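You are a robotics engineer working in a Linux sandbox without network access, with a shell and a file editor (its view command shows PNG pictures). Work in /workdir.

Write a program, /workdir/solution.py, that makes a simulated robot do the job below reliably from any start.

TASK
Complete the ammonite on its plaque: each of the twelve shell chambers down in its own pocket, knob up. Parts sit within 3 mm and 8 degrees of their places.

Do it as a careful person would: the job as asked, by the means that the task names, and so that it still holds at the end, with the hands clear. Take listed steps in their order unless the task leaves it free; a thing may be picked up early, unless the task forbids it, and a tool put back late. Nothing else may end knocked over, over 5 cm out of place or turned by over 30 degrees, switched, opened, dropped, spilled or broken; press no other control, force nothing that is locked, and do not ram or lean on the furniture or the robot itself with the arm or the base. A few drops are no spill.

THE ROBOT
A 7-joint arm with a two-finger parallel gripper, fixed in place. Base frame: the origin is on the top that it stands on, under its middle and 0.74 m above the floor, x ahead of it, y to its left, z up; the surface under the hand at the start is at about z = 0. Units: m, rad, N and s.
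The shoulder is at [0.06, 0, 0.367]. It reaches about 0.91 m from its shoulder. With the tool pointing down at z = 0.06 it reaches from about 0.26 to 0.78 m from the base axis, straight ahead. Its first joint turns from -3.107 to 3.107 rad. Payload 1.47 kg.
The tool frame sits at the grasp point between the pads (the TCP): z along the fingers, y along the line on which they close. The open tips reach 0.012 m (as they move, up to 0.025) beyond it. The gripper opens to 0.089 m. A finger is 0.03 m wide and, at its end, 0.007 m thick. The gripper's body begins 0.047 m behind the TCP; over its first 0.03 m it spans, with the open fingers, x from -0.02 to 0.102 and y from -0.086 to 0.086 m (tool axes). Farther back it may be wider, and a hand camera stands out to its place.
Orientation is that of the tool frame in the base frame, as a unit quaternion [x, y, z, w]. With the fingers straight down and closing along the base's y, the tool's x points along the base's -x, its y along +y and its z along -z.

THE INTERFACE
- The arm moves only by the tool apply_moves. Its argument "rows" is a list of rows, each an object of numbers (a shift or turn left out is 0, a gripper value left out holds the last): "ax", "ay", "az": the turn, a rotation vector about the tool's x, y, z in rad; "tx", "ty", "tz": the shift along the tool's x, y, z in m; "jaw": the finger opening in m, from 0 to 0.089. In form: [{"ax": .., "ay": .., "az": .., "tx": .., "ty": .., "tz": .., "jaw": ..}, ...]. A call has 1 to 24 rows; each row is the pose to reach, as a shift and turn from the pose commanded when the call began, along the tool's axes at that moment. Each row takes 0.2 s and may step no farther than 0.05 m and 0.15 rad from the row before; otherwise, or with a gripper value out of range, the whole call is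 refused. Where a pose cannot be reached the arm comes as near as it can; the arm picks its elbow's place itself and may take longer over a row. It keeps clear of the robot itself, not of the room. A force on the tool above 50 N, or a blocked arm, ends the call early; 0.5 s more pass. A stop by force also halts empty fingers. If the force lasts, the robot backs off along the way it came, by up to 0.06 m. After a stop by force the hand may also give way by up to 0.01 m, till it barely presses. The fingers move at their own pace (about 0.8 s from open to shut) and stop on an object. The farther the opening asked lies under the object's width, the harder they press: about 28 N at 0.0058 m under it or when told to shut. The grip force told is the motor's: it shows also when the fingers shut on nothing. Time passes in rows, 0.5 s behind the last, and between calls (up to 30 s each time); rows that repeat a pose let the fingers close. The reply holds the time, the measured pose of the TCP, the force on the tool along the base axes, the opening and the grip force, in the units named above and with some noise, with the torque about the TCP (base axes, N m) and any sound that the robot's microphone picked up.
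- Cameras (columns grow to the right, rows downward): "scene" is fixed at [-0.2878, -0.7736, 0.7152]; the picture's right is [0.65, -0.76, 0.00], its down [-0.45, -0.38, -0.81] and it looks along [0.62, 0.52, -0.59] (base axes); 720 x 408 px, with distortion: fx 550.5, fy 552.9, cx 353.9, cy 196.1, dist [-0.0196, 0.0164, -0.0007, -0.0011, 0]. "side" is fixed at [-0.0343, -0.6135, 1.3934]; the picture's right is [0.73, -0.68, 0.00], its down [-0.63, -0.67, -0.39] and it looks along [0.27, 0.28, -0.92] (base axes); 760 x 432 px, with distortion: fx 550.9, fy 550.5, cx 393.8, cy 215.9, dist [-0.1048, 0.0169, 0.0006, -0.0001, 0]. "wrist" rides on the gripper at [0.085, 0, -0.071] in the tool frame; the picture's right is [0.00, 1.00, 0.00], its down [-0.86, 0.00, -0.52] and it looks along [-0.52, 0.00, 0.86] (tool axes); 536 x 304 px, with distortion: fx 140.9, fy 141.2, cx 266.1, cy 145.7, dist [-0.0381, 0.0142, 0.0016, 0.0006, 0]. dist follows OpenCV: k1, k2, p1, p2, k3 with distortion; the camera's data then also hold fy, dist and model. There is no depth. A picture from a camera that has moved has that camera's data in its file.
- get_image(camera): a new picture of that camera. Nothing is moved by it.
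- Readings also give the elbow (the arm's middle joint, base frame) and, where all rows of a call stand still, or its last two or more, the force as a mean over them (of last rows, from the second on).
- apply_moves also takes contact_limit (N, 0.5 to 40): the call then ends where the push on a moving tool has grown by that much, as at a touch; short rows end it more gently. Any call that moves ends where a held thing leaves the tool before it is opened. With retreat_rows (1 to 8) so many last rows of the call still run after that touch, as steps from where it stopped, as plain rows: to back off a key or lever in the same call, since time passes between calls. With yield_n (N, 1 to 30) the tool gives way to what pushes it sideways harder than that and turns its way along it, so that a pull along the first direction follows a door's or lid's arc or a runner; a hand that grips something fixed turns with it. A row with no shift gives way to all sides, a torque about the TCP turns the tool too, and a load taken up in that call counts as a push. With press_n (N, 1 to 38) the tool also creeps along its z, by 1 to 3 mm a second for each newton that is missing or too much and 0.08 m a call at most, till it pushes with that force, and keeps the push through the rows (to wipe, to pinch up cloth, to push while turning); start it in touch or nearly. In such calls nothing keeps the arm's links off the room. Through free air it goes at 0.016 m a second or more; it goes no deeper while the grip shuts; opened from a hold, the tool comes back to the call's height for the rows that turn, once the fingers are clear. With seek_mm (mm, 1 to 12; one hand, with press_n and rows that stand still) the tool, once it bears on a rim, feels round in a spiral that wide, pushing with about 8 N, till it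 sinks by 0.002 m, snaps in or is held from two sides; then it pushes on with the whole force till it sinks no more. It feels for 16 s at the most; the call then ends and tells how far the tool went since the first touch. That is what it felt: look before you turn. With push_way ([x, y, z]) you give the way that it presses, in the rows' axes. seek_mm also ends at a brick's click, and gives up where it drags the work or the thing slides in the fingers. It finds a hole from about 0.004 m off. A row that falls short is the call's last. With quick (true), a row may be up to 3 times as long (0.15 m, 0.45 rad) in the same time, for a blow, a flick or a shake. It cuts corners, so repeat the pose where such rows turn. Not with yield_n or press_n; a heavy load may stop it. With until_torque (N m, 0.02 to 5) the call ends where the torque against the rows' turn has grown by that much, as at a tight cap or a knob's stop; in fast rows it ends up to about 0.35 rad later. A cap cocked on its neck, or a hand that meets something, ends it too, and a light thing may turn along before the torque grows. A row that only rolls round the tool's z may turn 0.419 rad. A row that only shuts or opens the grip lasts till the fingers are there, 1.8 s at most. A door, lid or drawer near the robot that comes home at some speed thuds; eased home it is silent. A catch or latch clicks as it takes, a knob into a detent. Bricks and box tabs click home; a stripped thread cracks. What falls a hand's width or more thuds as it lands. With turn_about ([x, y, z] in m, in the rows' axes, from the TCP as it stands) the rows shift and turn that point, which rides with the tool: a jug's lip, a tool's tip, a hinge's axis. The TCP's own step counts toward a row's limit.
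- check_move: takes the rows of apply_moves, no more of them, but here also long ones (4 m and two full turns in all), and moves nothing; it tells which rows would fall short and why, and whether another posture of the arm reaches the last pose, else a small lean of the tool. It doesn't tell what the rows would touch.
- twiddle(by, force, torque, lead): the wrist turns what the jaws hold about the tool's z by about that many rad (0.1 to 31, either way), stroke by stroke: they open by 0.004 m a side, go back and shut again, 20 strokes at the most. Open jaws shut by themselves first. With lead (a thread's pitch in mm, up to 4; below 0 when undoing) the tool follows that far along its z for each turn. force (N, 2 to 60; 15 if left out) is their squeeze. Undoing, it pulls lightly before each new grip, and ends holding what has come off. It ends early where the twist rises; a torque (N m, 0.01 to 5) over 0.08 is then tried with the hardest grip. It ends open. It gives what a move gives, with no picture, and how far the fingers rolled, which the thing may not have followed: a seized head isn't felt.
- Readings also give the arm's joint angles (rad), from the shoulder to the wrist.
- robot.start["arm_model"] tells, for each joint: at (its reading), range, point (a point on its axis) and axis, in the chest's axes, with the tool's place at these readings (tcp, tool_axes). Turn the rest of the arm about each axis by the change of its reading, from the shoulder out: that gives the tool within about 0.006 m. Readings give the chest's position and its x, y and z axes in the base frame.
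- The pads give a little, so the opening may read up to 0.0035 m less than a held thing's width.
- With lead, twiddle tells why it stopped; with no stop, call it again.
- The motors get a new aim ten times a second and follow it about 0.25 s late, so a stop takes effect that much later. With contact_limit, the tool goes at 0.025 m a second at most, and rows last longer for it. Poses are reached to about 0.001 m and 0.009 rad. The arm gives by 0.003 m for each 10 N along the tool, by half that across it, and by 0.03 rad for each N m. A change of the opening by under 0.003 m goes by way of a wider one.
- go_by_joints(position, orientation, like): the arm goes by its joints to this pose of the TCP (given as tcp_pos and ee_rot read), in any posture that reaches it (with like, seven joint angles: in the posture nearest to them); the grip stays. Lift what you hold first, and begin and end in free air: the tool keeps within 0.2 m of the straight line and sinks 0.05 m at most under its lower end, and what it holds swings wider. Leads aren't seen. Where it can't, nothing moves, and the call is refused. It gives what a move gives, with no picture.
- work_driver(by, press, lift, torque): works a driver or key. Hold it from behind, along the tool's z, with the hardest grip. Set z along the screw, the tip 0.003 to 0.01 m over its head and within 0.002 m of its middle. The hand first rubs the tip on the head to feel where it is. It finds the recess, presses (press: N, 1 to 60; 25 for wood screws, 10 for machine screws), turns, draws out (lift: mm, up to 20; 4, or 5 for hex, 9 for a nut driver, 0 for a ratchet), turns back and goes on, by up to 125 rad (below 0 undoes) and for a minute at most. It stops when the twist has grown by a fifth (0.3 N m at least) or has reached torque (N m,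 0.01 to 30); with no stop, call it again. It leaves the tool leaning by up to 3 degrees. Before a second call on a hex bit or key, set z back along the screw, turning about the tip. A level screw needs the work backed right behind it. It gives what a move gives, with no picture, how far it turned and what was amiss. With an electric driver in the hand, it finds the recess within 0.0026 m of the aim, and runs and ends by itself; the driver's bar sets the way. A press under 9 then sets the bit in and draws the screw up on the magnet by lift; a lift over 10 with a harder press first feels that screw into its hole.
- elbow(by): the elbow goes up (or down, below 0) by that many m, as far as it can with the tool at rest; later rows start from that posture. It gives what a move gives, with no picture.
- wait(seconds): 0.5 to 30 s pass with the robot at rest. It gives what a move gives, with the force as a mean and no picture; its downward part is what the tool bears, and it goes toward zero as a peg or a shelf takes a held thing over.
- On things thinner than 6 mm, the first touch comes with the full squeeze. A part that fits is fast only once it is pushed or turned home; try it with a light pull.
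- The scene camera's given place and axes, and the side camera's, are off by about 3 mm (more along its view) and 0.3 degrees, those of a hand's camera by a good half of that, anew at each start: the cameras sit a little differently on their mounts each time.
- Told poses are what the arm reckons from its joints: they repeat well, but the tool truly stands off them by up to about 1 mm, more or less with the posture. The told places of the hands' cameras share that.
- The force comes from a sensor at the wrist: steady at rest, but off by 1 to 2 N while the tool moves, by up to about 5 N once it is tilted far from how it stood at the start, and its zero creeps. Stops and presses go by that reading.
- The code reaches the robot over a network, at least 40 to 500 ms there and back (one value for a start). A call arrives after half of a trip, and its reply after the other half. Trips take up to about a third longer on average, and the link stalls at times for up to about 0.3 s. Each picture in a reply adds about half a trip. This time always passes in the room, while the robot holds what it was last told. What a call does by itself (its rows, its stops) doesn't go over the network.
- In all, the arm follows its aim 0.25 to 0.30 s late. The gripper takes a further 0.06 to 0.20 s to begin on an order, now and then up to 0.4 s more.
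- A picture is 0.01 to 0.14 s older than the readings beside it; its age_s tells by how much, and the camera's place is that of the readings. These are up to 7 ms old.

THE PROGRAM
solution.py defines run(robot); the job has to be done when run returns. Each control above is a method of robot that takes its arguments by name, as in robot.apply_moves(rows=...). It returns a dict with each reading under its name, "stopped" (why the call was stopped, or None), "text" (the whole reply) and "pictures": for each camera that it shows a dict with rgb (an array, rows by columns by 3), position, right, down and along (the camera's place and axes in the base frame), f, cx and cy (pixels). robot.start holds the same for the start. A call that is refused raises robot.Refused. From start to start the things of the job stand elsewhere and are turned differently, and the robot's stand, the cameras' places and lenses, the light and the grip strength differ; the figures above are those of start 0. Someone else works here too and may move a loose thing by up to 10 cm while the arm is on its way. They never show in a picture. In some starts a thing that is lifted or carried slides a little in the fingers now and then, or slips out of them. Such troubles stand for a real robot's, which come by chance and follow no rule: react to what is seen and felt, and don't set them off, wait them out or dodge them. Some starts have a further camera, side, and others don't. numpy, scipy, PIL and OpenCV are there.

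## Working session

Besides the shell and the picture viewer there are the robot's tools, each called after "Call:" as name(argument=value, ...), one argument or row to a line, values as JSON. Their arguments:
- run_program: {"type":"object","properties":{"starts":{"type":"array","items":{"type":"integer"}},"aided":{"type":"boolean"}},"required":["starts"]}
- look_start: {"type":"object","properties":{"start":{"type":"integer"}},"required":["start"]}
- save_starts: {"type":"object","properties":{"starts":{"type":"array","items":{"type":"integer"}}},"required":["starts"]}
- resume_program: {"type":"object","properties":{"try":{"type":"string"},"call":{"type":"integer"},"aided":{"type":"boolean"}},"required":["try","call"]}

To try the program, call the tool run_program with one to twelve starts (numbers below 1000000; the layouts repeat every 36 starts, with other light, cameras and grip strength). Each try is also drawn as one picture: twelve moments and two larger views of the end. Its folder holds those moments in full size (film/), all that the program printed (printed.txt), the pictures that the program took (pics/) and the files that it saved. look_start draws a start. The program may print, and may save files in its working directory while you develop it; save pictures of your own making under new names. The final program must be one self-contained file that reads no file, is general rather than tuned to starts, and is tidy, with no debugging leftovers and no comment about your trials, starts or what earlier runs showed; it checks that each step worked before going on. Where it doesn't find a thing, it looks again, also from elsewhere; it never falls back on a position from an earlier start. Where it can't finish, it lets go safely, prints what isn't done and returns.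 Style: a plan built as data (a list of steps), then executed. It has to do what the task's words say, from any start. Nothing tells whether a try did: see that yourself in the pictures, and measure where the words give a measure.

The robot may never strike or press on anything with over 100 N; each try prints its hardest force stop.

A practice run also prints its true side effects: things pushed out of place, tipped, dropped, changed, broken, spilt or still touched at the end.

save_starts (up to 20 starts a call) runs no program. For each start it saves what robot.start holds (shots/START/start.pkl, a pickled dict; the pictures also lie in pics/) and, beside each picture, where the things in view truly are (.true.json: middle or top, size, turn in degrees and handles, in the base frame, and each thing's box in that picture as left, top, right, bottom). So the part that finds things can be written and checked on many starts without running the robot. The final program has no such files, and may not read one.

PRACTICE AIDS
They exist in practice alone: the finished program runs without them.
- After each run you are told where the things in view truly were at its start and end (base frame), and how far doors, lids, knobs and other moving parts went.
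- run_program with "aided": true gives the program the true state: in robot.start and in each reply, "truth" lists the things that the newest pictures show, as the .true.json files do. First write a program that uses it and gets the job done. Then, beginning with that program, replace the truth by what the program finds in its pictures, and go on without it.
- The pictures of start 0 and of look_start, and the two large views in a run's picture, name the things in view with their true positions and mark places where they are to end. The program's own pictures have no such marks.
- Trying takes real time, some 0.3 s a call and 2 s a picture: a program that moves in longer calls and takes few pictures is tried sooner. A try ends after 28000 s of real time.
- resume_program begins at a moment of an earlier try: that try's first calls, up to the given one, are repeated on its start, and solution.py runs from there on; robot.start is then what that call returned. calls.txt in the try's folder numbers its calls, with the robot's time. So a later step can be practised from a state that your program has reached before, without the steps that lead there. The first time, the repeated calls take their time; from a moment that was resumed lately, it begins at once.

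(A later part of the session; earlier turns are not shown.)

View /workdir/view/d.png

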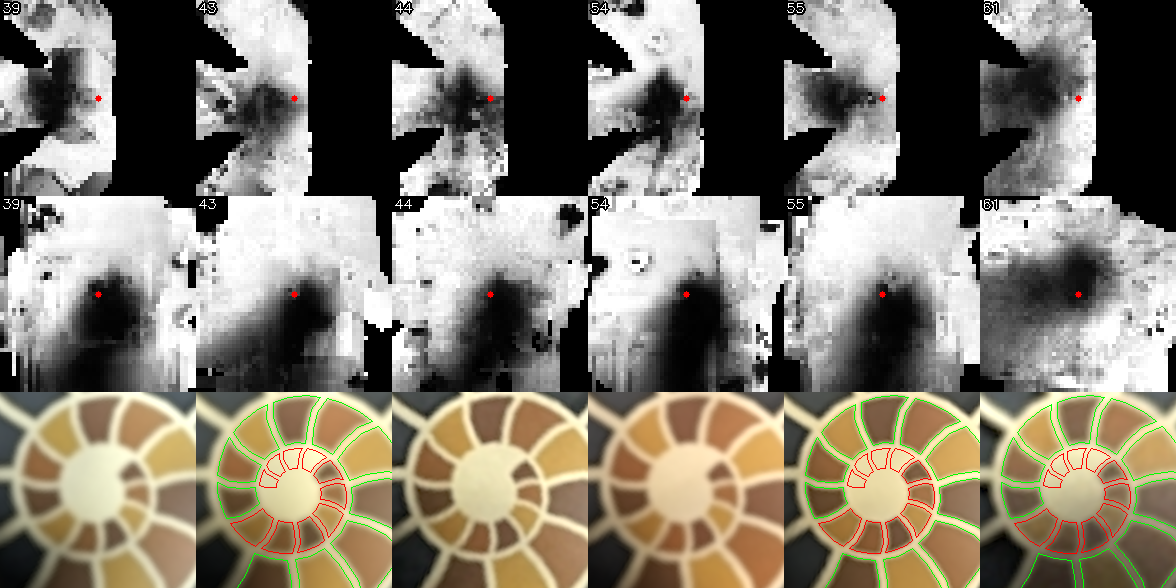

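```bash
cd /workdir; ls; ls src dev; wc -l src/*; cat src/a_head.py src/b_shapes.py
```

```text
dev
pics
runs
shots
solution.py
src
start0
view
dev:
T.npy
T2.npy
avg.py
ba.py
ba2.py
bap.py
conv.py
core.py
cv.py
data.py
ev.sh
fit2.py
fitT.py
geo.py
ins.py
ins2.py
jt.py
lib0.py
lib1.py
list.py
look1.py
look2.py
look3.py
look4.py
m2.py
mk.sh
mkdrop.py
mkhold.py
mkset2.py
mksurv.py
mount.py
moves.py
p0.pkl
p1_1.0.pkl
p1_2.2.pkl
prep.py
rec.py
sets
slides.py
src_v1
t1.py
t2.py
t3.py
t_c1.py
t_cal.py
t_col.py
t_drop.py
t_drop2.py
t_end.py
t_fit.py
t_gr.py
t_hold.py
t_hold2.py
t_ih.py
t_pl.py
t_rec.py
t_sh.py
t_shadow.py
t_shape.py
t_spot.py
t_spot2.py
t_spot3.py
t_spot4.py
t_spot5.py
t_spot6.py
tail.py
tr.sh
x_aided.py
x_post.py
x_survey.py

src:
a_head.py
b_shapes.py
c_view.py
d_plaque.py
e_room.py
f_spots.py
g_search.py
h_grips.py
i_job.py
   87 src/a_head.py
  164 src/b_shapes.py
  210 src/c_view.py
   57 src/d_plaque.py
  308 src/e_room.py
   42 src/f_spots.py
  166 src/g_search.py
  120 src/h_grips.py
  357 src/i_job.py
 1511 total
"""Completes the ammonite: sets each of the twelve shell chambers into its pocket, knob up.

The plaque and the chambers are found by fitting models of their edges to pictures.
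A chamber is carried by its knob, looked at again over its pocket, and felt into it.
Lengths are in metres and angles in radians; poses are 4 x 4 matrices in the base frame.
"""
import contextlib
import copy
import itertools
from dataclasses import dataclass

import cv2
import numpy as np
from scipy.spatial import ConvexHull
from scipy.spatial.transform import Rotation

UP = np.array([0.0, 0.0, 1.0])


# ---------------------------------------------------------------- poses

def pose_of(place=(0, 0, 0), turn=(0, 0, 0)):
    """A pose from a place and a rotation vector or matrix."""
    pose = np.eye(4)
    pose[:3, 3] = place
    pose[:3, :3] = turn if np.ndim(turn) == 2 else cv2.Rodrigues(np.array(turn, float))[0]
    return pose


def stack_of(places, turns):
    """A stack of poses from places and rotation matrices."""
    poses = np.tile(np.eye(4), (len(turns), 1, 1))
    poses[:, :3, 3], poses[:, :3, :3] = places, turns
    return poses


def inverse(pose):
    return np.linalg.inv(pose)


def carry(pose, points):
    """Points of the pose's own frame in the outer frame; a stack of poses gives a stack of points."""
    points = np.asarray(points, float)
    if pose.ndim == 2:
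        return points @ pose[:3, :3].T + pose[:3, 3]
    return points @ pose[:, :3, :3].transpose(0, 2, 1) + pose[:, None, :3, 3]


def nudged(pose, step):
    """The pose shifted by step[:3] and turned about its own origin by step[3:], in the outer axes."""
    return pose_of(pose[:3, 3] + step[:3], pose_of(turn=step[3:])[:3, :3] @ pose[:3, :3])


def raised(pose, height):
    return pose_of(height * UP) @ pose


def difference(pose, other):
    """The step that takes other to pose."""
    turn = Rotation.from_matrix(pose[:3, :3] @ other[:3, :3].T).as_rotvec()
    return np.r_[pose[:3, 3] - other[:3, 3], turn]


def tilt_of(pose):
    return np.arccos(np.clip(pose[2, 2], -1, 1))


def yaw_of(pose):
    return np.arctan2(pose[1, 0] - pose[0, 1], pose[0, 0] + pose[1, 1])


def wrap(angle):
    return (angle + np.pi) % (2 * np.pi) - np.pi


def unit(vectors):
    return vectors / np.maximum(np.linalg.norm(vectors, axis=-1, keepdims=True), 1e-12)


def heading(angle):
    return np.stack([np.cos(angle), np.sin(angle), np.zeros(np.shape(angle))], -1)


def at_height(points, height):
    points = np.asarray(points, float)[..., :2]
    return np.concatenate([points, np.full(points.shape[:-1] + (1,), height)], -1)


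# ---------------------------------------------------------------- the shapes of the things
# The plaque's frame has its origin on the table under its middle, x along the board.

BOARD_TOP, SLATE_TOP, POCKET_FLOOR, RIM_TOP = 0.009, 0.021, 0.023, 0.031
BOARD = ((0.0, 0.01), (0.39, 0.17))          # middle and half size
SLATE = ((0.0, 0.0), (0.13, 0.125))
SPIRAL_MIDDLE = np.array([0.02078, -0.01787])
FIRST_SEPTUM, SEPTUM_PITCH, SEPTUM_BOW = 2.2006, np.radians(33), 0.076
FIRST_RADIUS, GROWTH = 0.052, 2.2
POCKET_INSET, CHAMBER_INSET = 0.0018, 0.00245
THICKNESS, KNOB_TOP, KNOB_RADIUS = 0.010, 0.0282, 0.0054
COUNT = 12


def spiral(angle, share=1.0, beyond=0.0):
    """A point of the shell; share runs from the whorl within (0) to the whorl's own wall (1)."""
    radius = FIRST_RADIUS * GROWTH ** ((angle - FIRST_SEPTUM) / (2 * np.pi))
    radius = radius * (1 + share * (GROWTH - 1)) / GROWTH + beyond
    return SPIRAL_MIDDLE + np.asarray(radius)[..., None] * heading(angle)[..., :2]


def sides_of(polygon):
    """Directions and outward normals of the sides of a counter-clockwise polygon."""
    along = unit(np.roll(polygon, -1, 0) - polygon)
    return along, along[:, ::-1] * [1, -1]


def cell(index, inset):
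    """The outline of a cell of the shell, drawn in from the middle lines of its walls."""
    share = np.array([0, 1, 2, 3, 3, 3, 3, 2, 1, 0, 0]) / 3
    pitches = index + np.array([0, 0, 0, 0, 1 / 3, 2 / 3, 1, 1, 1, 1, 0.5])
    polygon = spiral(FIRST_SEPTUM + SEPTUM_PITCH * pitches - SEPTUM_BOW * np.sin(np.pi * share), share)
    after = sides_of(polygon)[1]
    before = np.roll(after, 1, 0)
    return polygon - inset * (after + before) / (1 + (after * before).sum(1))[:, None]


def along_outline(polygon, spacing):
    """Points on a polygon's sides, off its corners, with the outward normal at each."""
    points, normals = [], []
    for start, end, normal in zip(polygon, np.roll(polygon, -1, 0), sides_of(polygon)[1]):
        count = max(1, round(np.linalg.norm(end - start) / spacing))
        points += [start + (end - start) * (i + 0.5) / count for i in range(count)]
        normals += [normal] * count
    return np.array(points), np.array(normals)


def outline_distance(polygon, points):
    """How far points lie outside a polygon; negative inside it."""
    side = np.roll(polygon, -1, 0) - polygon
    offset = np.asarray(points)[..., None, :2] - polygon
    share = np.clip((offset * side).sum(-1) / (side * side).sum(-1), 0, 1)
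    distance = np.linalg.norm(offset - share[..., None] * side, axis=-1).min(-1)
    spans = (offset[..., 1] >= 0) != (offset[..., 1] >= side[:, 1])
    left = (side[:, 0] * offset[..., 1] - side[:, 1] * offset[..., 0]) * side[:, 1] > 0
    return np.where((spans & left).sum(-1) % 2, -distance, distance)


def box_distance(points, middle, half):
    """How far points lie outside a box or rectangle; negative inside it."""
    beyond = np.abs(np.asarray(points)[..., :len(middle)] - middle) - half
    return np.linalg.norm(np.maximum(beyond, 0), axis=-1) + np.minimum(beyond.max(-1), 0)


RIM = spiral(FIRST_SEPTUM + np.radians(np.linspace(78.1, 436.8, 37)), beyond=0.0029)
RIM_DISTANCES = outline_distance(RIM, np.moveaxis(np.mgrid[-100:101, -100:101], 0, -1) * 0.0015)
POCKETS = [cell(index, POCKET_INSET) for index in range(COUNT)]
INLAYS = [cell(index, 0.00143 * 1.042 ** index) for index in range(-10, 0)]


def rim_distance(points):
    """How far points of the plaque's frame lie outside the shell's rim, from a table."""
    inside = np.clip(points[..., :2], -0.15, 0.15)
    cells = np.round(inside / 0.0015).astype(int) + 100
    return RIM_DISTANCES[cells[..., 0], cells[..., 1]] + np.linalg.norm(points[..., :2] - inside, axis=-1)


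class Shell:
    """The edges of the plaque's pale wall tops. Pockets in `filled` are left out."""

    def __init__(self, filled=(), spacing=0.005):
        outlines = [(RIM, 1)] + [(inlay, -1) for inlay in INLAYS]
        outlines += [(POCKETS[index], -1) for index in range(COUNT) if index not in filled]
        samples = [(along_outline(polygon, spacing), sign) for polygon, sign in outlines]
        self.points = at_height(np.concatenate([points for (points, _), _ in samples]), RIM_TOP)
        darker = at_height(np.concatenate([sign * normals for (_, normals), sign in samples]), 0)
        self.tangents = np.cross(UP, darker)

    def edges(self, eyes):
        """As for a chamber; seen from above, each edge is paler to its left."""
        return self.points[None], self.tangents[None], np.ones((1, len(self.points)), bool)


class Chamber:
    """A loose shell chamber. Its frame lies under its knob and has the plaque's axes once it is seated."""

    def __init__(self, index):
        self.index = index
        outline = cell(index, CHAMBER_INSET)
        following = np.roll(outline, -1, 0)
        areas = outline[:, 0] * following[:, 1] - outline[:, 1] * following[:, 0]
        middle = areas @ (outline + following) / (3 * areas.sum())
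        self.seat = pose_of([*middle, POCKET_FLOOR])
        self.outline = outline - middle
        self.radius = np.linalg.norm(self.outline, axis=1).max()
        self.rim, normals = along_outline(self.outline, 0.002 + 0.05 * self.radius)
        self.normals = at_height(normals, 0)
        self.ring = heading(np.arange(14) * np.pi / 7)
        self.corners = np.r_[at_height(self.outline, 0), at_height(self.outline, THICKNESS),
                             at_height(KNOB_RADIUS * self.ring, KNOB_TOP)]
        self.core = at_height(0.78 * self.rim, 0.7 * THICKNESS)
        self.skin = np.r_[self.corners, at_height(self.rim[::2], 0), at_height(self.rim[::2], THICKNESS),
                          at_height(KNOB_RADIUS * self.ring[::2], (THICKNESS + KNOB_TOP) / 2)]

    def behind_knob(self, points, eyes):
        ray = eyes - points
        rise = np.where(np.abs(ray[..., 2]) < 1e-6, 1e-6, ray[..., 2])
        enter, leave = np.sort([(THICKNESS - points[..., 2]) / rise, (KNOB_TOP - points[..., 2]) / rise], axis=0)
        nearest = -(points[..., :2] * ray[..., :2]).sum(-1) / np.maximum((ray[..., :2] ** 2).sum(-1), 1e-9)
        nearest = np.clip(nearest, np.maximum(enter, 0), np.maximum(leave, 0))
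        offset = points[..., :2] + nearest[..., None] * ray[..., :2]
        return (leave > 1e-4) & (np.linalg.norm(offset, axis=-1) < KNOB_RADIUS + 0.0008)

    def behind_body(self, points, eyes):
        hidden, low = np.zeros(points.shape[:2], bool), eyes[:, 0, 2] < THICKNESS
        ray = eyes[low] - points[low]
        share = (THICKNESS - points[low, :, 2:]) / np.minimum(ray[..., 2:], -1e-6)
        hidden[low] = outline_distance(self.outline, points[low] + share * ray) < 0.0008
        return hidden

    def edges(self, eyes):
        """For a stack of eyes in the chamber's frame: edge points, their directions, and which of them are in sight."""
        eyes = eyes[:, None]
        height, steepness = eyes[..., 2], np.abs(unit(eyes)[..., 2])
        top, cap = at_height(self.rim, THICKNESS), at_height(KNOB_RADIUS * self.ring, KNOB_TOP)
        facing, front = (unit(eyes - top) * self.normals).sum(-1), (unit(eyes - cap) * self.ring).sum(-1)
        along, around = np.cross(UP, self.normals), np.cross(UP, self.ring)
        turned = ((eyes[..., :2] - self.outline) * sides_of(self.outline)[1]).sum(-1) > 0
        flanks = KNOB_RADIUS * unit(np.cross(UP, eyes)) * [[1], [-1]]
        body = [(top, along, (facing > 0) | (height > THICKNESS)), (at_height(top, 0), along, (facing > 0.15) | (height < 0))]
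        body += [(at_height(self.outline, level), UP, (turned != np.roll(turned, 1, 1)) & (steepness < 0.85))
                 for level in (0.3 * THICKNESS, 0.7 * THICKNESS)]
        knob = [(cap, around, (front > 0) | (height > KNOB_TOP)),
                (at_height(cap, THICKNESS), around, (front > 0.15) & (height > THICKNESS))]
        knob += [(at_height(flanks, level), UP, steepness < 0.95) for level in np.arange(0.013, KNOB_TOP, 0.004)]
        parts = []
        for group, behind in ((body, self.behind_knob), (knob, self.behind_body)):
            spread = [np.broadcast_arrays(points, tangents, seen[..., None]) for points, tangents, seen in group]
            points, tangents, seen = (np.concatenate(part, axis=1) for part in zip(*spread))
            parts.append((points, tangents, seen[..., 0] & ~behind(points, eyes)))
        return [np.concatenate(part, axis=1) for part in zip(*parts)]


class Knob(Chamber):
    """The edges of a chamber's knob alone: what tells a filled pocket from an empty one."""

    def edges(self, eyes):
        points, tangents, seen = super().edges(eyes)
        return points, tangents, seen & (points[..., 2] > THICKNESS + 0.001)


CHAMBERS = [Chamber(index) for index in range(COUNT)]
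```

```bash
cd /workdir; cat src/c_view.py src/d_plaque.py
```

```text
# ---------------------------------------------------------------- pictures

FINGER_HALF_WIDTH, FINGER_THICKNESS = 0.015, 0.007
CAMERA_IN_TOOL = pose_of([0.085, 0, -0.071], Rotation.from_euler("xyz", [-31.13, 0, 90], degrees=True).as_matrix())
DARK = 0.002                                  # light below this level is mostly grain
COLOUR_AXES = np.array([[1, 1, 1], [1.5, 0, -1.5], [-1.2, 2.4, -1.2]], np.float32).T / 3 ** 0.5


def tip_reach(jaw):
    """How far the fingertips reach beyond the TCP at an opening."""
    return np.sqrt(0.055 ** 2 - (jaw / 2 - 0.009) ** 2) - 0.030


def disc(size):
    return cv2.getStructuringElement(cv2.MORPH_ELLIPSE, (size, size))


def camera_pose(picture):
    axes = np.array([picture["right"], picture["down"], picture["along"]], float).T
    return pose_of(picture["position"], Rotation.from_matrix(axes).as_matrix())


class View:
    """A picture with its camera. A hand camera's view also knows the tool's pose and opening."""

    def __init__(self, picture, tool=None, jaw=None, mount=CAMERA_IN_TOOL):
        self.focal = np.array([picture["f"], picture.get("fy", picture["f"])])
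        self.centre = np.array([picture["cx"], picture["cy"]])
        self.bend = np.array(picture.get("dist", np.zeros(5)), float)
        self.light = cv2.GaussianBlur((np.asarray(picture["rgb"], np.float32) / 255) ** 2.2, (0, 0), 0.5)
        self.size = np.array(self.light.shape[1::-1])
        self.tool, self.jaw, self.masks = tool, jaw, {}
        self.known = np.zeros(self.light.shape[:2], np.uint8)       # marks edges that are accounted for
        self.pose = camera_pose(picture) if tool is None else tool @ mount
        level = np.log(self.light + DARK) @ COLOUR_AXES
        ripple = np.linalg.norm(cv2.GaussianBlur(level, (0, 0), 0.6) - cv2.GaussianBlur(level, (0, 0), 1.2), axis=-1)
        shade = cv2.GaussianBlur(level[..., 0], (0, 0), 2)
        bands = np.array_split(np.argsort(shade, axis=None)[::4], 10)
        self.shades = [shade.flat[band].mean() for band in bands]
        self.grains = np.maximum.accumulate([np.percentile(ripple.flat[band], 35) for band in bands[::-1]])[::-1]

    def grain(self, shade):
        """The picture's grain, as a step in level, where it is of a given shade."""
        return np.interp(shade, self.shades, self.grains) + 0.005

    def slopes(self, light):
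        """The products xx, yy and xy of the sharp slopes in some of this view's light, in units of its grain."""
        level = cv2.GaussianBlur(np.log(light + DARK), (0, 0), 0.6) @ COLOUR_AXES
        dy, dx = np.gradient(level - cv2.GaussianBlur(level, (0, 0), 3), axis=(0, 1))
        return np.float32([(dx * dx).sum(-1), (dy * dy).sum(-1), (dx * dy).sum(-1)] / self.grain(level[..., 0]) ** 2)

    @property
    def eye(self):
        return self.pose[:3, 3]

    def from_tool(self):
        """The same view, in the tool's frame."""
        other = copy.copy(self)
        other.tool, other.pose = np.eye(4), inverse(self.tool) @ self.pose
        return other

    def pixels(self, local):
        """Where points of the camera's frame fall in the picture; far outside it for those out of view."""
        depth = np.maximum(local[..., 2], 1e-3)
        x, y = local[..., 0] / depth, local[..., 1] / depth
        square = np.minimum(x * x + y * y, 1.5 * ((self.size / 2 / self.focal) ** 2).sum())
        k1, k2, p1, p2, k3 = self.bend
        gain = 1 + square * (k1 + square * (k2 + square * k3))
        bent = np.stack([x * gain + 2 * p1 * x * y + p2 * (square + 2 * x * x),
                         y * gain + p1 * (square + 2 * y * y) + 2 * p2 * x * y], -1)
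        return np.where(local[..., 2:] > 0.01, np.clip(bent * self.focal + self.centre, -9999, 9999), -9999)

    def project(self, points):
        return self.pixels((points - self.eye) @ self.pose[:3, :3])

    def sample(self, pixels, image=None, blend=cv2.INTER_LINEAR):
        """The values of an image of this view (the light, by default) at a grid of pixels."""
        image = self.light if image is None else image
        return cv2.remap(image, pixels.astype(np.float32), None, blend, borderMode=cv2.BORDER_REPLICATE)

    def hand_outlines(self):
        """The convex outlines in the picture of the fingers, their links and the gripper's body."""
        tip, inner = tip_reach(self.jaw), self.jaw / 2
        boxes = [[(-0.025, 0.025), (-0.055, 0.055), (-0.047, -0.06)]]
        for side in (1, -1):
            boxes.append([(-0.015, 0.015), (side * inner, side * (inner + FINGER_THICKNESS)), (tip, tip - 0.014)])
            boxes.append([(-0.015, 0.015), (side * inner, side * (inner + 0.012)), (tip - 0.014, tip - 0.04)])
            boxes.append([(-0.015, 0.015), (side * inner, side * (inner + 0.045)), (tip - 0.04, -0.07)])
        return [cv2.convexHull(self.project(carry(self.tool, list(itertools.product(*box)))).astype(np.float32))
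                for box in boxes]

    def free(self, margin=2):
        """A mask of the pixels that are off the picture's border and off the hand."""
        if margin not in self.masks:
            mask = np.zeros(self.light.shape[:2], np.uint8)
            mask[1:-1, 1:-1] = 1
            for outline in [] if self.tool is None else self.hand_outlines():
                cv2.fillConvexPoly(mask, np.round(outline * 8).astype(np.int32), 0, shift=3)
            self.masks[margin] = cv2.erode(mask, disc(2 * margin + 1))
        return self.masks[margin]

    def shows(self, pixels, mask):
        column, row = np.moveaxis(np.clip(np.round(pixels), 0, self.size - 1).astype(int), -1, 0)
        return mask[row, column] > 0


def floor_grid(frame, half, cell_size, height):
    """Points of a level grid about a frame's origin; rows run along its y and columns along its x."""
    x, y = (np.arange(-round(h / cell_size), round(h / cell_size) + 1) * cell_size for h in half)
    return carry(frame, at_height(np.stack(np.meshgrid(x, y), -1), height))


# ---------------------------------------------------------------- fitting models to edges

@dataclass
class Edges:
    """What a view shows along a model's edges, one entry for each point in sight."""
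    points: np.ndarray      # base frame
    slopes: np.ndarray      # pixels across the edge for each metre that the point moves
    misses: np.ndarray      # pixels from the model's edge to the one in the picture
    weights: np.ndarray     # 0 where no edge shows, up to 1 for a plain one

    def rows(self, origin):
        """How the misses depend on a step of the model about an origin."""
        return np.c_[self.slopes, np.cross(self.points - origin, self.slopes)]

    def agreement(self, tolerance=1.0):
        return self.weights * np.exp(-0.5 * (self.misses / tolerance) ** 2)


def find_edges(view, mask, model, pose, reach):
    """Looks across each edge of a model, up to reach pixels to either side, for a step in colour."""
    (points,), (tangents,), (seen,) = model.edges(carry(inverse(pose), [view.eye]))
    points, tangents = carry(pose, points), tangents @ pose[:3, :3].T
    seen = seen & view.shows(view.project(points), mask)
    points, tangents = points[seen], tangents[seen]
    if not len(points):
        return Edges(points, points, np.zeros(0), np.zeros(0))
    pixels = view.project(points)
    motion = (view.project(points[:, None] + 1e-5 * np.eye(3)) - pixels[:, None]) / 1e-5
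    along = unit(np.einsum("nk,nkp->np", tangents, motion))
    across = along[:, ::-1] * [-1, 1]
    offsets = np.arange(-round(2 * reach) - 7, round(2 * reach) + 8) / 2
    line = pixels[:, None] + offsets[:, None] * across[:, None]
    profile = sum(view.sample(line + shift * along[:, None], blend=cv2.INTER_CUBIC) for shift in (-1.2, 0, 1.2)) / 3
    profile = np.maximum(profile, 0) + DARK

    # A soft shadow is a broad slope, so only what is steeper than its surroundings counts.
    level = np.log(profile)
    step = level[:, 7:-5] - level[:, 5:-7]
    sharp = (step - (level[:, 12:] - level[:, :-12]) / 6) @ COLOUR_AXES
    if isinstance(model, Shell):
        strength = np.maximum(-sharp[..., 0], 0)
    else:
        strength = np.minimum(np.linalg.norm(sharp, axis=-1), np.linalg.norm(step @ COLOUR_AXES, axis=-1))
    offsets = offsets[6:-6]
    peaks = (strength[:, 1:-1] >= strength[:, :-2]) & (strength[:, 1:-1] >= strength[:, 2:])
    peaks &= view.shows(line[:, 7:-7], mask)
    appeal = peaks * np.minimum(strength[:, 1:-1], 0.5) * np.exp(-0.5 * (offsets[1:-1] / (0.7 * reach)) ** 2)
    best = appeal.argmax(1) + 1
    index = np.arange(len(points))

    # Blur acts on the light itself, so the edge lies where the light, not its logarithm, is steepest.
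    window = profile[index[:, None], best[:, None] + 6 + np.arange(-4, 5)]
    rise = (window[:, 2:] - window[:, :-2]) / window.mean(1, keepdims=True)
    rise = (rise * unit(rise[:, 2:5].sum(1))[:, None]).sum(-1)
    summit = rise[:, 1:-1].argmax(1) + 1
    before, middle, after = (rise[index, summit + shift] for shift in (-1, 0, 1))
    fraction = np.clip(0.5 * (after - before) / np.maximum(2 * middle - before - after, 1e-6), -0.5, 0.5)
    misses = offsets[best] + (summit - 3 + fraction) / 2
    grain = view.grain(np.log(window).mean(1) @ COLOUR_AXES[:, 0])
    weights = (appeal.max(1) > 0) * np.clip((strength[index, best] / grain - 3) / 4, 0, 1)
    weights *= np.where(view.shows(pixels + misses[:, None] * across, view.known), 0.4, 1)
    return Edges(points, np.einsum("nkp,np->nk", motion, across), misses, weights)


def normal_equations(rows, edges, reach):
    weights = edges.weights / (1 + (edges.misses / (0.3 * reach)) ** 2) ** 2 / (0.2 * reach) ** 2
    return (rows.T * weights) @ rows, rows.T @ (weights * edges.misses)


@dataclass
class Fit:
    pose: np.ndarray
    scores: np.ndarray      # for each view, the share of the model's edges in sight that it bears out
    counts: np.ndarray      # for each view, the number of edge points in sight
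    spread: np.ndarray      # covariance of the pose, as a step

    @property
    def score(self):
        return (self.scores * self.counts).sum() / max(self.counts.sum(), 1)


def fit_pose(model, pose, views, doubt, reaches, masks=None, expected=None):
    """Draws a model onto the edges in some views, from a pose that is trusted within doubt (six figures)."""
    masks = masks or [view.free() for view in views]
    expected = pose if expected is None else expected
    trust = np.diag(1 / np.square(doubt)) if np.ndim(doubt) == 1 else np.linalg.inv(doubt)
    for reach in reaches:
        stiffness, pull = trust.copy(), trust @ difference(expected, pose)
        found = [find_edges(view, mask, model, pose, reach) for view, mask in zip(views, masks)]
        for edges in found:
            matrix, vector = normal_equations(edges.rows(pose[:3, 3]), edges, reach)
            stiffness, pull = stiffness + matrix, pull + vector
        pose = nudged(pose, np.linalg.solve(stiffness, pull))
    counts = np.array([len(edges.points) for edges in found])
    scores = np.array([edges.agreement().sum() for edges in found]) / np.maximum(counts, 1)
    return Fit(pose, scores, counts, np.linalg.inv(stiffness))


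# ---------------------------------------------------------------- finding the plaque

def relief(level):
    """Keeps the detail of a level image of about a wall's width."""
    return cv2.GaussianBlur(level, (0, 0), 0.8) - cv2.GaussianBlur(level, (0, 0), 5)


def spot_plaque(view, cell_size=0.003):
    """The best match of the shell's pattern anywhere on the table in a view: (likeness, pose)."""
    grid = floor_grid(pose_of([0.2, 0, 0]), (0.66, 0.8), cell_size, RIM_TOP)
    pixels = view.project(grid)
    level = np.log(view.sample(pixels, view.light[..., 0] + view.light[..., 1]) + 4 * DARK)
    seen = cv2.erode(view.shows(pixels, view.free()).astype(np.float32), np.ones((5, 5)))
    grain = np.random.default_rng(0).normal(0, 0.1, level.shape).astype(np.float32)
    detail = np.clip(relief(level), -0.5, 0.5) * seen + grain
    half = round(0.12 / cell_size)
    best = (-1, None)
    for yaw in np.radians(np.arange(0, 360, 4)):
        turn = pose_of(turn=yaw * UP)[:2, :2]
        pattern = np.zeros((4 * (2 * half + 1),) * 2, np.float32)
        for outlines, shade in (([RIM], 1.0), (POCKETS, 0.0), (INLAYS, 0.4)):
            corners = [np.round((outline @ turn.T / cell_size + half) * 4 + 1.5).astype(np.int32) for outline in outlines]
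            cv2.fillPoly(pattern, corners, shade)
        pattern = relief(cv2.resize(pattern, None, fx=0.25, fy=0.25, interpolation=cv2.INTER_AREA))
        _, likeness, _, (column, row) = cv2.minMaxLoc(cv2.matchTemplate(detail, pattern, cv2.TM_CCOEFF_NORMED))
        if likeness > best[0]:
            best = (likeness, pose_of(at_height(grid[row + half, column + half], 0), yaw * UP))
    return best


def calibrate(plaque, views, filled=()):
    """Fits the plaque and the hand camera's mount to views from several sides: (plaque, mount, score)."""
    shell, mount = Shell(filled), CAMERA_IN_TOOL
    trust = np.diag(1 / np.square([0.02, 0.02, 1e-5, 1e-5, 1e-5, 0.1] + [0.002] * 3 + [0.001] * 3))
    for reach in (6, 6, 4, 4, 3, 3, 2, 2, 1.5, 1.5):
        stiffness, pull = trust.copy(), trust @ np.r_[np.zeros(6), difference(CAMERA_IN_TOOL, mount)]
        agreement = []
        for view in views:
            view.pose = view.tool @ mount
            edges = find_edges(view, view.free(), shell, plaque, reach)
            rows = np.c_[edges.rows(plaque[:3, 3]), -edges.rows(view.eye) @ np.kron(np.eye(2), view.tool[:3, :3])]
            matrix, vector = normal_equations(rows, edges, reach)
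            stiffness, pull = stiffness + matrix / 10, pull + vector / 10
            agreement.append(edges.agreement())
        step = np.linalg.solve(stiffness, pull)
        plaque, mount = nudged(plaque, step[:6]), nudged(mount, step[6:])
    for view in views:
        view.pose, view.masks = view.tool @ mount, {}
    return plaque, mount, np.concatenate(agreement + [[0]]).mean()


def pale_colour(plaque, views):
    """The colour in which the plaque's broad pale end shows."""
    angles, shares = np.meshgrid(FIRST_SEPTUM + np.radians(np.arange(402, 432, 3)), np.linspace(0.2, 0.8, 5))
    points = carry(plaque, at_height(spiral(angles, shares), RIM_TOP))
    return np.median([view.sample(view.project(points)) for view in views], axis=(0, 1, 2))
```

```bash
cd /workdir; cat src/e_room.py src/f_spots.py
```

```text
# ---------------------------------------------------------------- keeping clear

FIRST_AXIS = np.array([0.06, 0.0, 0.0])
SHOULDER = np.array([0.06, 0.0, 0.367])
OPEN = 0.089
OVER_KNOBS = POCKET_FLOOR + KNOB_TOP + 0.005
PLATE = ((0.0, 0.04, 0.085), (0.138, 0.172, 0.015))
POSTS = (((0.0, 0.0), 0.11, 0.07), ((0.06, 0.0), 0.065, 0.45), ((-0.10, 0.17), 0.045, 2.0))     # place, radius, height
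BACK_WALL = ((0.0, 0.87, 0.0), (2.0, 0.5, 0.33))
LAUNDRY = ((-0.74, 0.0, 0.0), (0.3, 0.4, 0.065))


def hand_balls(jaw):
    """The hand as balls in the tool's frame: x, y, z and radius."""
    tip, inner = tip_reach(jaw), jaw / 2
    finger = [(inner, tip), (inner + FINGER_THICKNESS, tip), (inner, tip - 0.012), (inner + FINGER_THICKNESS, tip - 0.01),
              (inner + 0.012, tip - 0.016), (inner + 0.012, tip - 0.03)]
    balls = [(x, side * y, z, 0) for x in np.linspace(-1, 1, 5) * FINGER_HALF_WIDTH for y, z in finger for side in (1, -1)]
    for side in (1, -1):
        balls += [(0, side * (inner + 0.012), -0.03, 0.018), (0, side * (inner + 0.025), -0.055, 0.024),
                  (0, side * 0.03, -0.07, 0.03), (0, side * 0.025, -0.12, 0.042)]
    balls += [(0.092, 0, -0.082, 0.025), (0.06, 0, -0.11, 0.02), (-0.045, 0, -0.095, 0.032),
              (0, 0, -0.19, 0.055), (0, 0, -0.26, 0.06)]
    return np.array(balls)


def cylinder_distance(points, radius, bottom, top):
    radial = np.stack([np.hypot(points[..., 0], points[..., 1]), points[..., 2]], -1)
    return box_distance(radial, (0, (bottom + top) / 2), (radius, (top - bottom) / 2))


class Room:
    """Where things are, as far as is known."""

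    def __init__(self, plaque):
        self.board = self.plaque = plaque
        self.pale = np.ones(3)
        self.loose = {}         # chamber's index: pose
        self.seated = set()

    def seat(self, index):
        return self.plaque @ CHAMBERS[index].seat

    @property
    def top(self):
        """A height that no chamber reaches."""
        return max([OVER_KNOBS] + [carry(pose, CHAMBERS[index].corners)[:, 2].max() + 0.004 for index, pose in self.loose.items()])

    def ground(self, points):
        """The height of the shell, slate, board or table under points."""
        local, on_board = carry(inverse(self.plaque), points), box_distance(carry(inverse(self.board), points), *BOARD) < 0
        return np.select([rim_distance(local) < 0, box_distance(local, *SLATE) < 0, on_board],
                         [RIM_TOP, SLATE_TOP, BOARD_TOP], 0.0)

    def from_shell(self, points):
        return rim_distance(carry(inverse(self.plaque), points))

    def headroom(self, points):
        """How far points are from the table, the board and the plaque."""
        local = carry(inverse(self.plaque), points)
        shell = box_distance(np.stack([rim_distance(local), local[..., 2]], -1), (-1, 0), (1, RIM_TOP))
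        return np.min([box_distance(carry(inverse(self.board), points), (*BOARD[0], 0), (*BOARD[1], BOARD_TOP)),
                       box_distance(local, (*SLATE[0], 0), (*SLATE[1], SLATE_TOP)), shell, local[..., 2]], axis=0)

    def clearance(self, tools, balls, but=None, aloft=False):
        """For each pose of a stack, the least gap between balls that ride on the tool and the room.

        Aloft, the balls have to stay above all chambers; else they may pass between them.
        """
        points = carry(tools, balls[:, :3])
        local = carry(inverse(self.board), points)
        gaps = [points[..., 2] - self.top if aloft else self.headroom(points), box_distance(points, *PLATE) - 0.003,
                box_distance(local, *BACK_WALL), box_distance(local, *LAUNDRY) + 0.005]
        gaps += [cylinder_distance(points - at_height(place, 0), radius, 0, top) for place, radius, top in POSTS]
        for index, pose in {} if aloft else {**self.loose, **{index: self.seat(index) for index in self.seated}}.items():
            if index != but and np.linalg.norm(tools[:, :3, 3] - pose[:3, 3], axis=1).min() < 0.25:
                own = carry(inverse(pose), points)
                gaps.append(cylinder_distance(own, KNOB_RADIUS + 0.001, 0, KNOB_TOP))
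                if index in self.loose:
                    gaps.append(cylinder_distance(own, CHAMBERS[index].radius, 0, THICKNESS))
        return (np.min(gaps, axis=0) - balls[:, 3]).min(1)


# ---------------------------------------------------------------- moving the arm

POINTING_DOWN = np.diag([-1.0, 1.0, -1.0])
ROW_SHIFT, ROW_TURN, CALL_ROWS = 0.042, 0.138, 24
NO_LOAD = np.zeros((0, 4))


def polar(tools, twist_near=np.pi):
    """A stack of tool poses as seen from the first joint: radius, bearing, height, lean (two figures) and twist."""
    offset = tools[:, :3, 3] - FIRST_AXIS
    bearing = np.arctan2(offset[:, 1], offset[:, 0])
    turn = Rotation.from_rotvec(-bearing[:, None] * UP) * Rotation.from_matrix(tools[:, :3, :3] @ POINTING_DOWN)
    back = turn.apply(UP)
    lean = unit(np.cross(UP, back)) * np.arccos(np.clip(back[:, 2:], -1, 1))
    twist = (Rotation.from_rotvec(-lean) * turn).as_rotvec()[:, 2]
    return np.c_[np.hypot(*offset.T[:2]), bearing, offset[:, 2], lean[:, :2], twist_near + wrap(twist - twist_near)]


def from_polar(figures):
    radius, bearing, height, _, _, twist = figures.T
    turn = (Rotation.from_rotvec(bearing[:, None] * UP) * Rotation.from_rotvec(at_height(figures[:, 3:5], 0))
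            * Rotation.from_rotvec(twist[:, None] * UP))
    return stack_of(FIRST_AXIS + radius[:, None] * heading(bearing) + height[:, None] * UP, turn.as_matrix() @ POINTING_DOWN)


def wrist_of(tools):
    """Where the wrist is for a stack of tool poses, from the shoulder."""
    fingers = tools[:, :3, 2]
    flange = tools[:, :3, 3] - 0.247 * fingers
    across = unit(np.cross(UP, flange - FIRST_AXIS))
    return flange - 0.076 * unit(np.cross(fingers, across)) - SHOULDER


def cramping(tools):
    """How tightly the arm is folded for a stack of tool poses: 0 with room to spare, 1 at its limit."""
    return np.maximum(0.21 - np.linalg.norm(wrist_of(tools), axis=1), 0) / 0.06


def within_reach(tools):
    """A quick guess at which poses of a stack the arm can take."""
    figures, wrist = polar(tools), wrist_of(tools)
    outward = (wrist * heading(figures[:, 1])).sum(1)
    return ((cramping(tools) < 1) & (np.linalg.norm(wrist, axis=1) < 0.635) & (outward > 0.12)
            & (np.abs(figures[:, 5] - np.pi) < np.pi - 0.3))


def sweep(stations):
    """Poses through polar stations, each within a row's step of the one before."""
    figures = []
    for start, end in zip(stations, stations[1:]):
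        change = np.abs(end - start)
        shift = np.linalg.norm([change[0], change[1] * max(start[0], end[0]), change[2]])
        turn = np.hypot(*change[3:5]) + change[1] + change[5]
        if max(shift, turn) > 1e-4:
            figures.append(np.linspace(start, end, 1 + int(np.ceil(max(shift / ROW_SHIFT, turn / ROW_TURN))))[1:])
    return from_polar(np.concatenate(figures or [stations[-1:]]))


def find_route(room, balls, start, goal):
    """Poses from polar figures to a goal, high enough to pass over the things; None if there is no way."""
    end = polar(goal[None])[0]
    for height, (near, far) in itertools.product((0, 0.12, 0.16, 0.22), ((0, 1), (0.28, 0.48), (0.35, 0.42))):
        high = np.maximum([start, end], [0, -9, height, -9, -9, -9])
        wide = np.c_[np.clip(high[:, 0], near, far), high[:, 1:]]
        poses = sweep([start, high[0], *wide, high[1], end])
        slack = min(0, room.clearance(from_polar(start[None]), balls, aloft=True)[0])
        swung = cramping(poses) * (np.abs(polar(poses)[:, 5] - [[start[5]], [end[5]]]).min(0) > 0.3)
        if room.clearance(poses, balls, aloft=True).min() >= slack and swung.max() < 0.3:
            return poses
    return None


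class Trouble(Exception):
    """A step did not work out."""


class Slipped(Trouble):
    """The chamber has left the fingers."""


class Arm:
    """The robot, with its latest readings."""

    def __init__(self, robot):
        self.robot, self.mount, self.carrying = robot, CAMERA_IN_TOOL, False
        self.note(robot.start)

    def note(self, reading):
        self.reading = reading
        self.tool = pose_of(reading["tcp_pos"], Rotation.from_quat(reading["ee_rot"]).as_matrix())
        self.jaw = reading["gripper_width"]
        if self.carrying and self.jaw < KNOB_RADIUS:
            self.carrying = False
            raise Slipped("it slipped out of the fingers")

    def stance(self):
        """The tool's polar figures, with the twist that the wrist really has."""
        joints = self.reading["joint angles"]
        return polar(self.tool[None], np.pi - joints[6] - joints[4] * np.cos(joints[5]))[0]

    def rows(self, poses, jaw=None):
        """Poses as rows from where the tool stands; their turns count on past half a turn."""
        rows, last = [], np.zeros(3)
        for step in inverse(self.tool) @ np.asarray(poses):
            turn = Rotation.from_matrix(step[:3, :3]).as_rotvec()
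            last = min((turn, turn - 2 * np.pi * unit(turn)), key=lambda option: np.linalg.norm(option - last))
            rows.append(dict(zip(("tx", "ty", "tz", "ax", "ay", "az"), [*step[:3, 3].tolist(), *last.tolist()])))
        return rows if jaw is None else [{**row, "jaw": float(jaw)} for row in rows]

    def can_follow(self, poses, then=()):
        every = -(-len(poses) // (CALL_ROWS - len(then)))
        try:
            return "every row is in reach" in self.robot.check_move(rows=self.rows([*poses[::-every][::-1], *then]))["text"]
        except self.robot.Refused:
            return False

    def follow(self, poses, jaw=None, **options):
        """Moves through poses and says whether the tool got to the last one."""
        for first in range(0, len(poses), CALL_ROWS):
            part = poses[first:first + CALL_ROWS]
            self.note(self.robot.apply_moves(rows=self.rows(part, jaw), **options))
            miss = difference(part[-1], self.tool)
            if self.reading["stopped"] or np.linalg.norm(miss[:3]) > 0.008 or np.linalg.norm(miss[3:]) > 0.025:
                return False
        return True

    def line(self, goal, step=0.02, then=(), **options):
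        """Moves straight to a goal and on through some further poses."""
        change = difference(goal, self.tool)
        count = 1 + int(max(np.linalg.norm(change[:3]) / step, np.linalg.norm(change[3:]) / 0.08))
        return self.follow([nudged(self.tool, change * (row + 1) / count) for row in range(count)] + list(then), **options)

    def set_jaw(self, jaw):
        self.carrying = False
        self.follow([self.tool] * 2, jaw)

    def rise(self, height, load=NO_LOAD):
        """Moves straight up till the hand and its load are above a height."""
        balls = np.r_[hand_balls(self.jaw), load]
        lack = height - (carry(self.tool, balls[:, :3])[:, 2] - balls[:, 3]).min()
        if lack > 0.001:
            self.line(raised(self.tool, lack), step=0.012)

    def view_of(self, picture):
        """A hand camera's picture as a view; its axes tell the tool's turn more finely than the readings do."""
        self.tool = pose_of(self.tool[:3, 3], camera_pose(picture)[:3, :3] @ CAMERA_IN_TOOL[:3, :3].T)
        return View(picture, self.tool, self.jaw, self.mount)

    def look(self, camera="wrist"):
        picture = self.robot.get_image(camera=camera)["pictures"][camera]
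        return self.view_of(picture) if camera == "wrist" else View(picture)

    def unwind(self, room, load=NO_LOAD):
        """Swings the elbow back over the hand, a little at a time and only where there is room to spare."""
        for _ in range(4):
            radius, _, _, *lean, _ = self.stance()
            joints = np.array(self.reading["joint angles"])
            roomy = room.clearance(self.tool[None], np.r_[hand_balls(self.jaw), load], aloft=True)[0] > 0.008
            if abs(joints[2]) < 0.3 or not (roomy and 0.26 < radius < 0.62 and np.hypot(*lean) < 0.4):
                return
            joints[[0, 2]] += np.clip(joints[2], -0.6, 0.6) * np.array([1, -1])
            try:
                self.note(self.robot.go_by_joints(position=self.tool[:3, 3].tolist(), like=joints.tolist(),
                                                  orientation=Rotation.from_matrix(self.tool[:3, :3]).as_quat().tolist()))
            except self.robot.Refused:
                return

    def route(self, room, goal, jaw=None, load=NO_LOAD, then=()):
        """Goes to a goal by a clear route, if there is one from which some further poses are in reach; says whether."""
        poses = find_route(room, np.r_[hand_balls(self.jaw), hand_balls(jaw or self.jaw), load], self.stance(), goal)
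        return poses is not None and self.can_follow(poses, then) and self.follow([*poses, goal], jaw)

    def stand_off(self, room, toward, load=NO_LOAD):
        """Takes an easy posture over the table, at the bearing and twist of some polar figures."""
        radius, bearing, height, _, _, twist = toward
        figures = [np.clip(radius, 0.33, 0.55), bearing, max(height, 0.14), 0, 0, np.clip(twist, 0.4, 2 * np.pi - 0.4)]
        if self.route(room, from_polar(np.array([figures]))[0], load=load):
            self.unwind(room, load)

    def travel(self, room, goal, jaw=None, load=NO_LOAD, then=()):
        """As route, but by way of an easy posture where the arm has to fold tightly or did not get through."""
        end = polar(goal[None])[0]
        askew = abs(end[5] - self.stance()[5]) > 0.6 or abs(self.reading["joint angles"][2]) > 0.4
        if askew and cramping(np.array([goal, *then])).max() > 0.3:
            self.stand_off(room, end, load)
        start = self.tool
        if self.route(room, goal, jaw, load, then):
            return True
        if start is not self.tool:
            self.stand_off(room, self.stance(), load)
        return False

    def look_at(self, room, target, depth, aheads, unlike=()):
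        """A view of a target from the handiest free place that differs from some earlier views; None if there is none."""
        self.unwind(room)
        _, bearing, *_ = polar(pose_of(target)[None])[0]
        options = np.array(list(itertools.product((0, 0.3, 0.6, 0.85, -0.35), np.radians(np.arange(25, 340, 15)),
                                                  aheads, (1, 1.2, 1.45))))
        lean, twist, ahead, scale = options.T
        zero = np.zeros(len(options))
        tools = from_polar(np.c_[zero, zero + bearing, zero, zero, lean, twist])
        sight = np.einsum("nij,nj->ni", tools[:, :3, :3], np.c_[-ahead, zero, zero + depth] * scale[:, None])
        tools[:, :3, 3] = target - sight - tools[:, :3, :3] @ CAMERA_IN_TOOL[:3, 3]
        good = within_reach(tools) & (room.clearance(tools, hand_balls(OPEN), aloft=True) > 0.004)
        good &= ~behind_robot(target - sight, target)
        for view in unlike:
            good &= (np.linalg.norm(unit(sight) - unit(target - view.eye), axis=1) > 0.38) | (
                np.linalg.norm(tools[:, :3, 0] - view.tool[:3, 0], axis=1) > 1.2)
        cost = 4 * np.abs(lean) + 2 * cramping(tools) + 5 * (scale - 1) + 0.3 * np.abs(polar(tools)[:, 5] - self.stance()[5]) + ahead
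        for choice in np.flatnonzero(good)[np.argsort(cost[good])][:36:3]:
            if self.travel(room, tools[choice], OPEN):
                return self.look()
        return None


def behind_robot(eyes, targets, margin=0.008):
    """Whether the robot's base is in the line of sight."""
    rays = (eyes - targets) / np.maximum((eyes - targets)[..., 2:], 0.01)
    points = np.array([targets + rays * np.minimum(height - targets[..., 2:], (eyes - targets)[..., 2:])
                       for height in (0.02, 0.07, 0.1, 0.15, 0.2, 0.27)])
    gaps = [box_distance(points, *PLATE)]
    gaps += [cylinder_distance(points - at_height(place, 0), radius, 0, top) for place, radius, top in POSTS]
    return np.min(gaps, axis=(0, 1)) < margin


# ---------------------------------------------------------------- spotting loose things

TABLE_HALF, TABLE_CELL = (0.54, 0.36), 0.0025
SIGHT_HEIGHT = 0.018


def oddness(view, room, grid):
    """How much each cell of a grid stands out in a view, and how well the view shows it.

    A chamber has edges in all directions, unlike wood grain and borders, and most are warmer in colour than the ground.
    """
    slopes = view.slopes(view.light)
    xx, yy, xy = (cv2.GaussianBlur(part, (0, 0), 3) for part in slopes * view.free(4) / (slopes[0] + slopes[1] + 16))
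    pixels = view.project(grid)
    light = cv2.GaussianBlur(view.sample(pixels), (0, 0), 1)
    warmth = np.float32(np.log(light / room.pale * room.pale[1] + DARK / 4) @ [1, -0.6, -0.4])
    warmth = cv2.morphologyEx(cv2.morphologyEx(warmth, cv2.MORPH_TOPHAT, np.ones((33, 33))), cv2.MORPH_OPEN, disc(5))
    odd = view.sample(pixels, xx + yy - np.hypot(xx - yy, 2 * xy)) + 0.3 * np.clip(warmth - 0.2, 0, 0.6)

    seen = view.shows(pixels, view.free(7)) & (room.from_shell(grid) > 0.016)
    seen &= box_distance(carry(inverse(room.board), grid), *BACK_WALL) > 0.02
    seen &= cv2.resize(np.uint8(behind_robot(view.eye, grid[::3, ::3], 0.02)), seen.shape[::-1]) == 0
    lit = view.grains[-1] / view.grain(cv2.GaussianBlur(np.log(light + DARK), (0, 0), 8) @ COLOUR_AXES[:, 0])
    return odd, seen * lit * (view.eye[2] / np.linalg.norm(grid - view.eye, axis=-1)) ** 4


def spot_things(views, room):
    """Places off the shell where something seems to lie, each with its salience."""
    grid = floor_grid(room.board, TABLE_HALF, TABLE_CELL, 0)
    grid[..., 2] = cv2.GaussianBlur(room.ground(grid), (0, 0), 4) + 0.012
    odd, weight = np.array([oddness(view, room, grid) for view in views]).swapaxes(0, 1)
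    fused = cv2.GaussianBlur(np.float32((odd * weight).sum(0) / (weight.sum(0) + 0.015)), (0, 0), 2.5)
    salience = cv2.morphologyEx(fused, cv2.MORPH_TOPHAT, disc(41))
    peaks = (salience == cv2.dilate(salience, disc(23))) & (salience > 0.08)
    places = grid[peaks]
    for _ in range(3):
        for place in places:
            pull = salience ** 2 * (np.linalg.norm(grid - place, axis=-1) < 0.03)
            place[:] = np.tensordot(pull, grid, 2) / pull.sum()
    return list(zip(salience[peaks], places))
```

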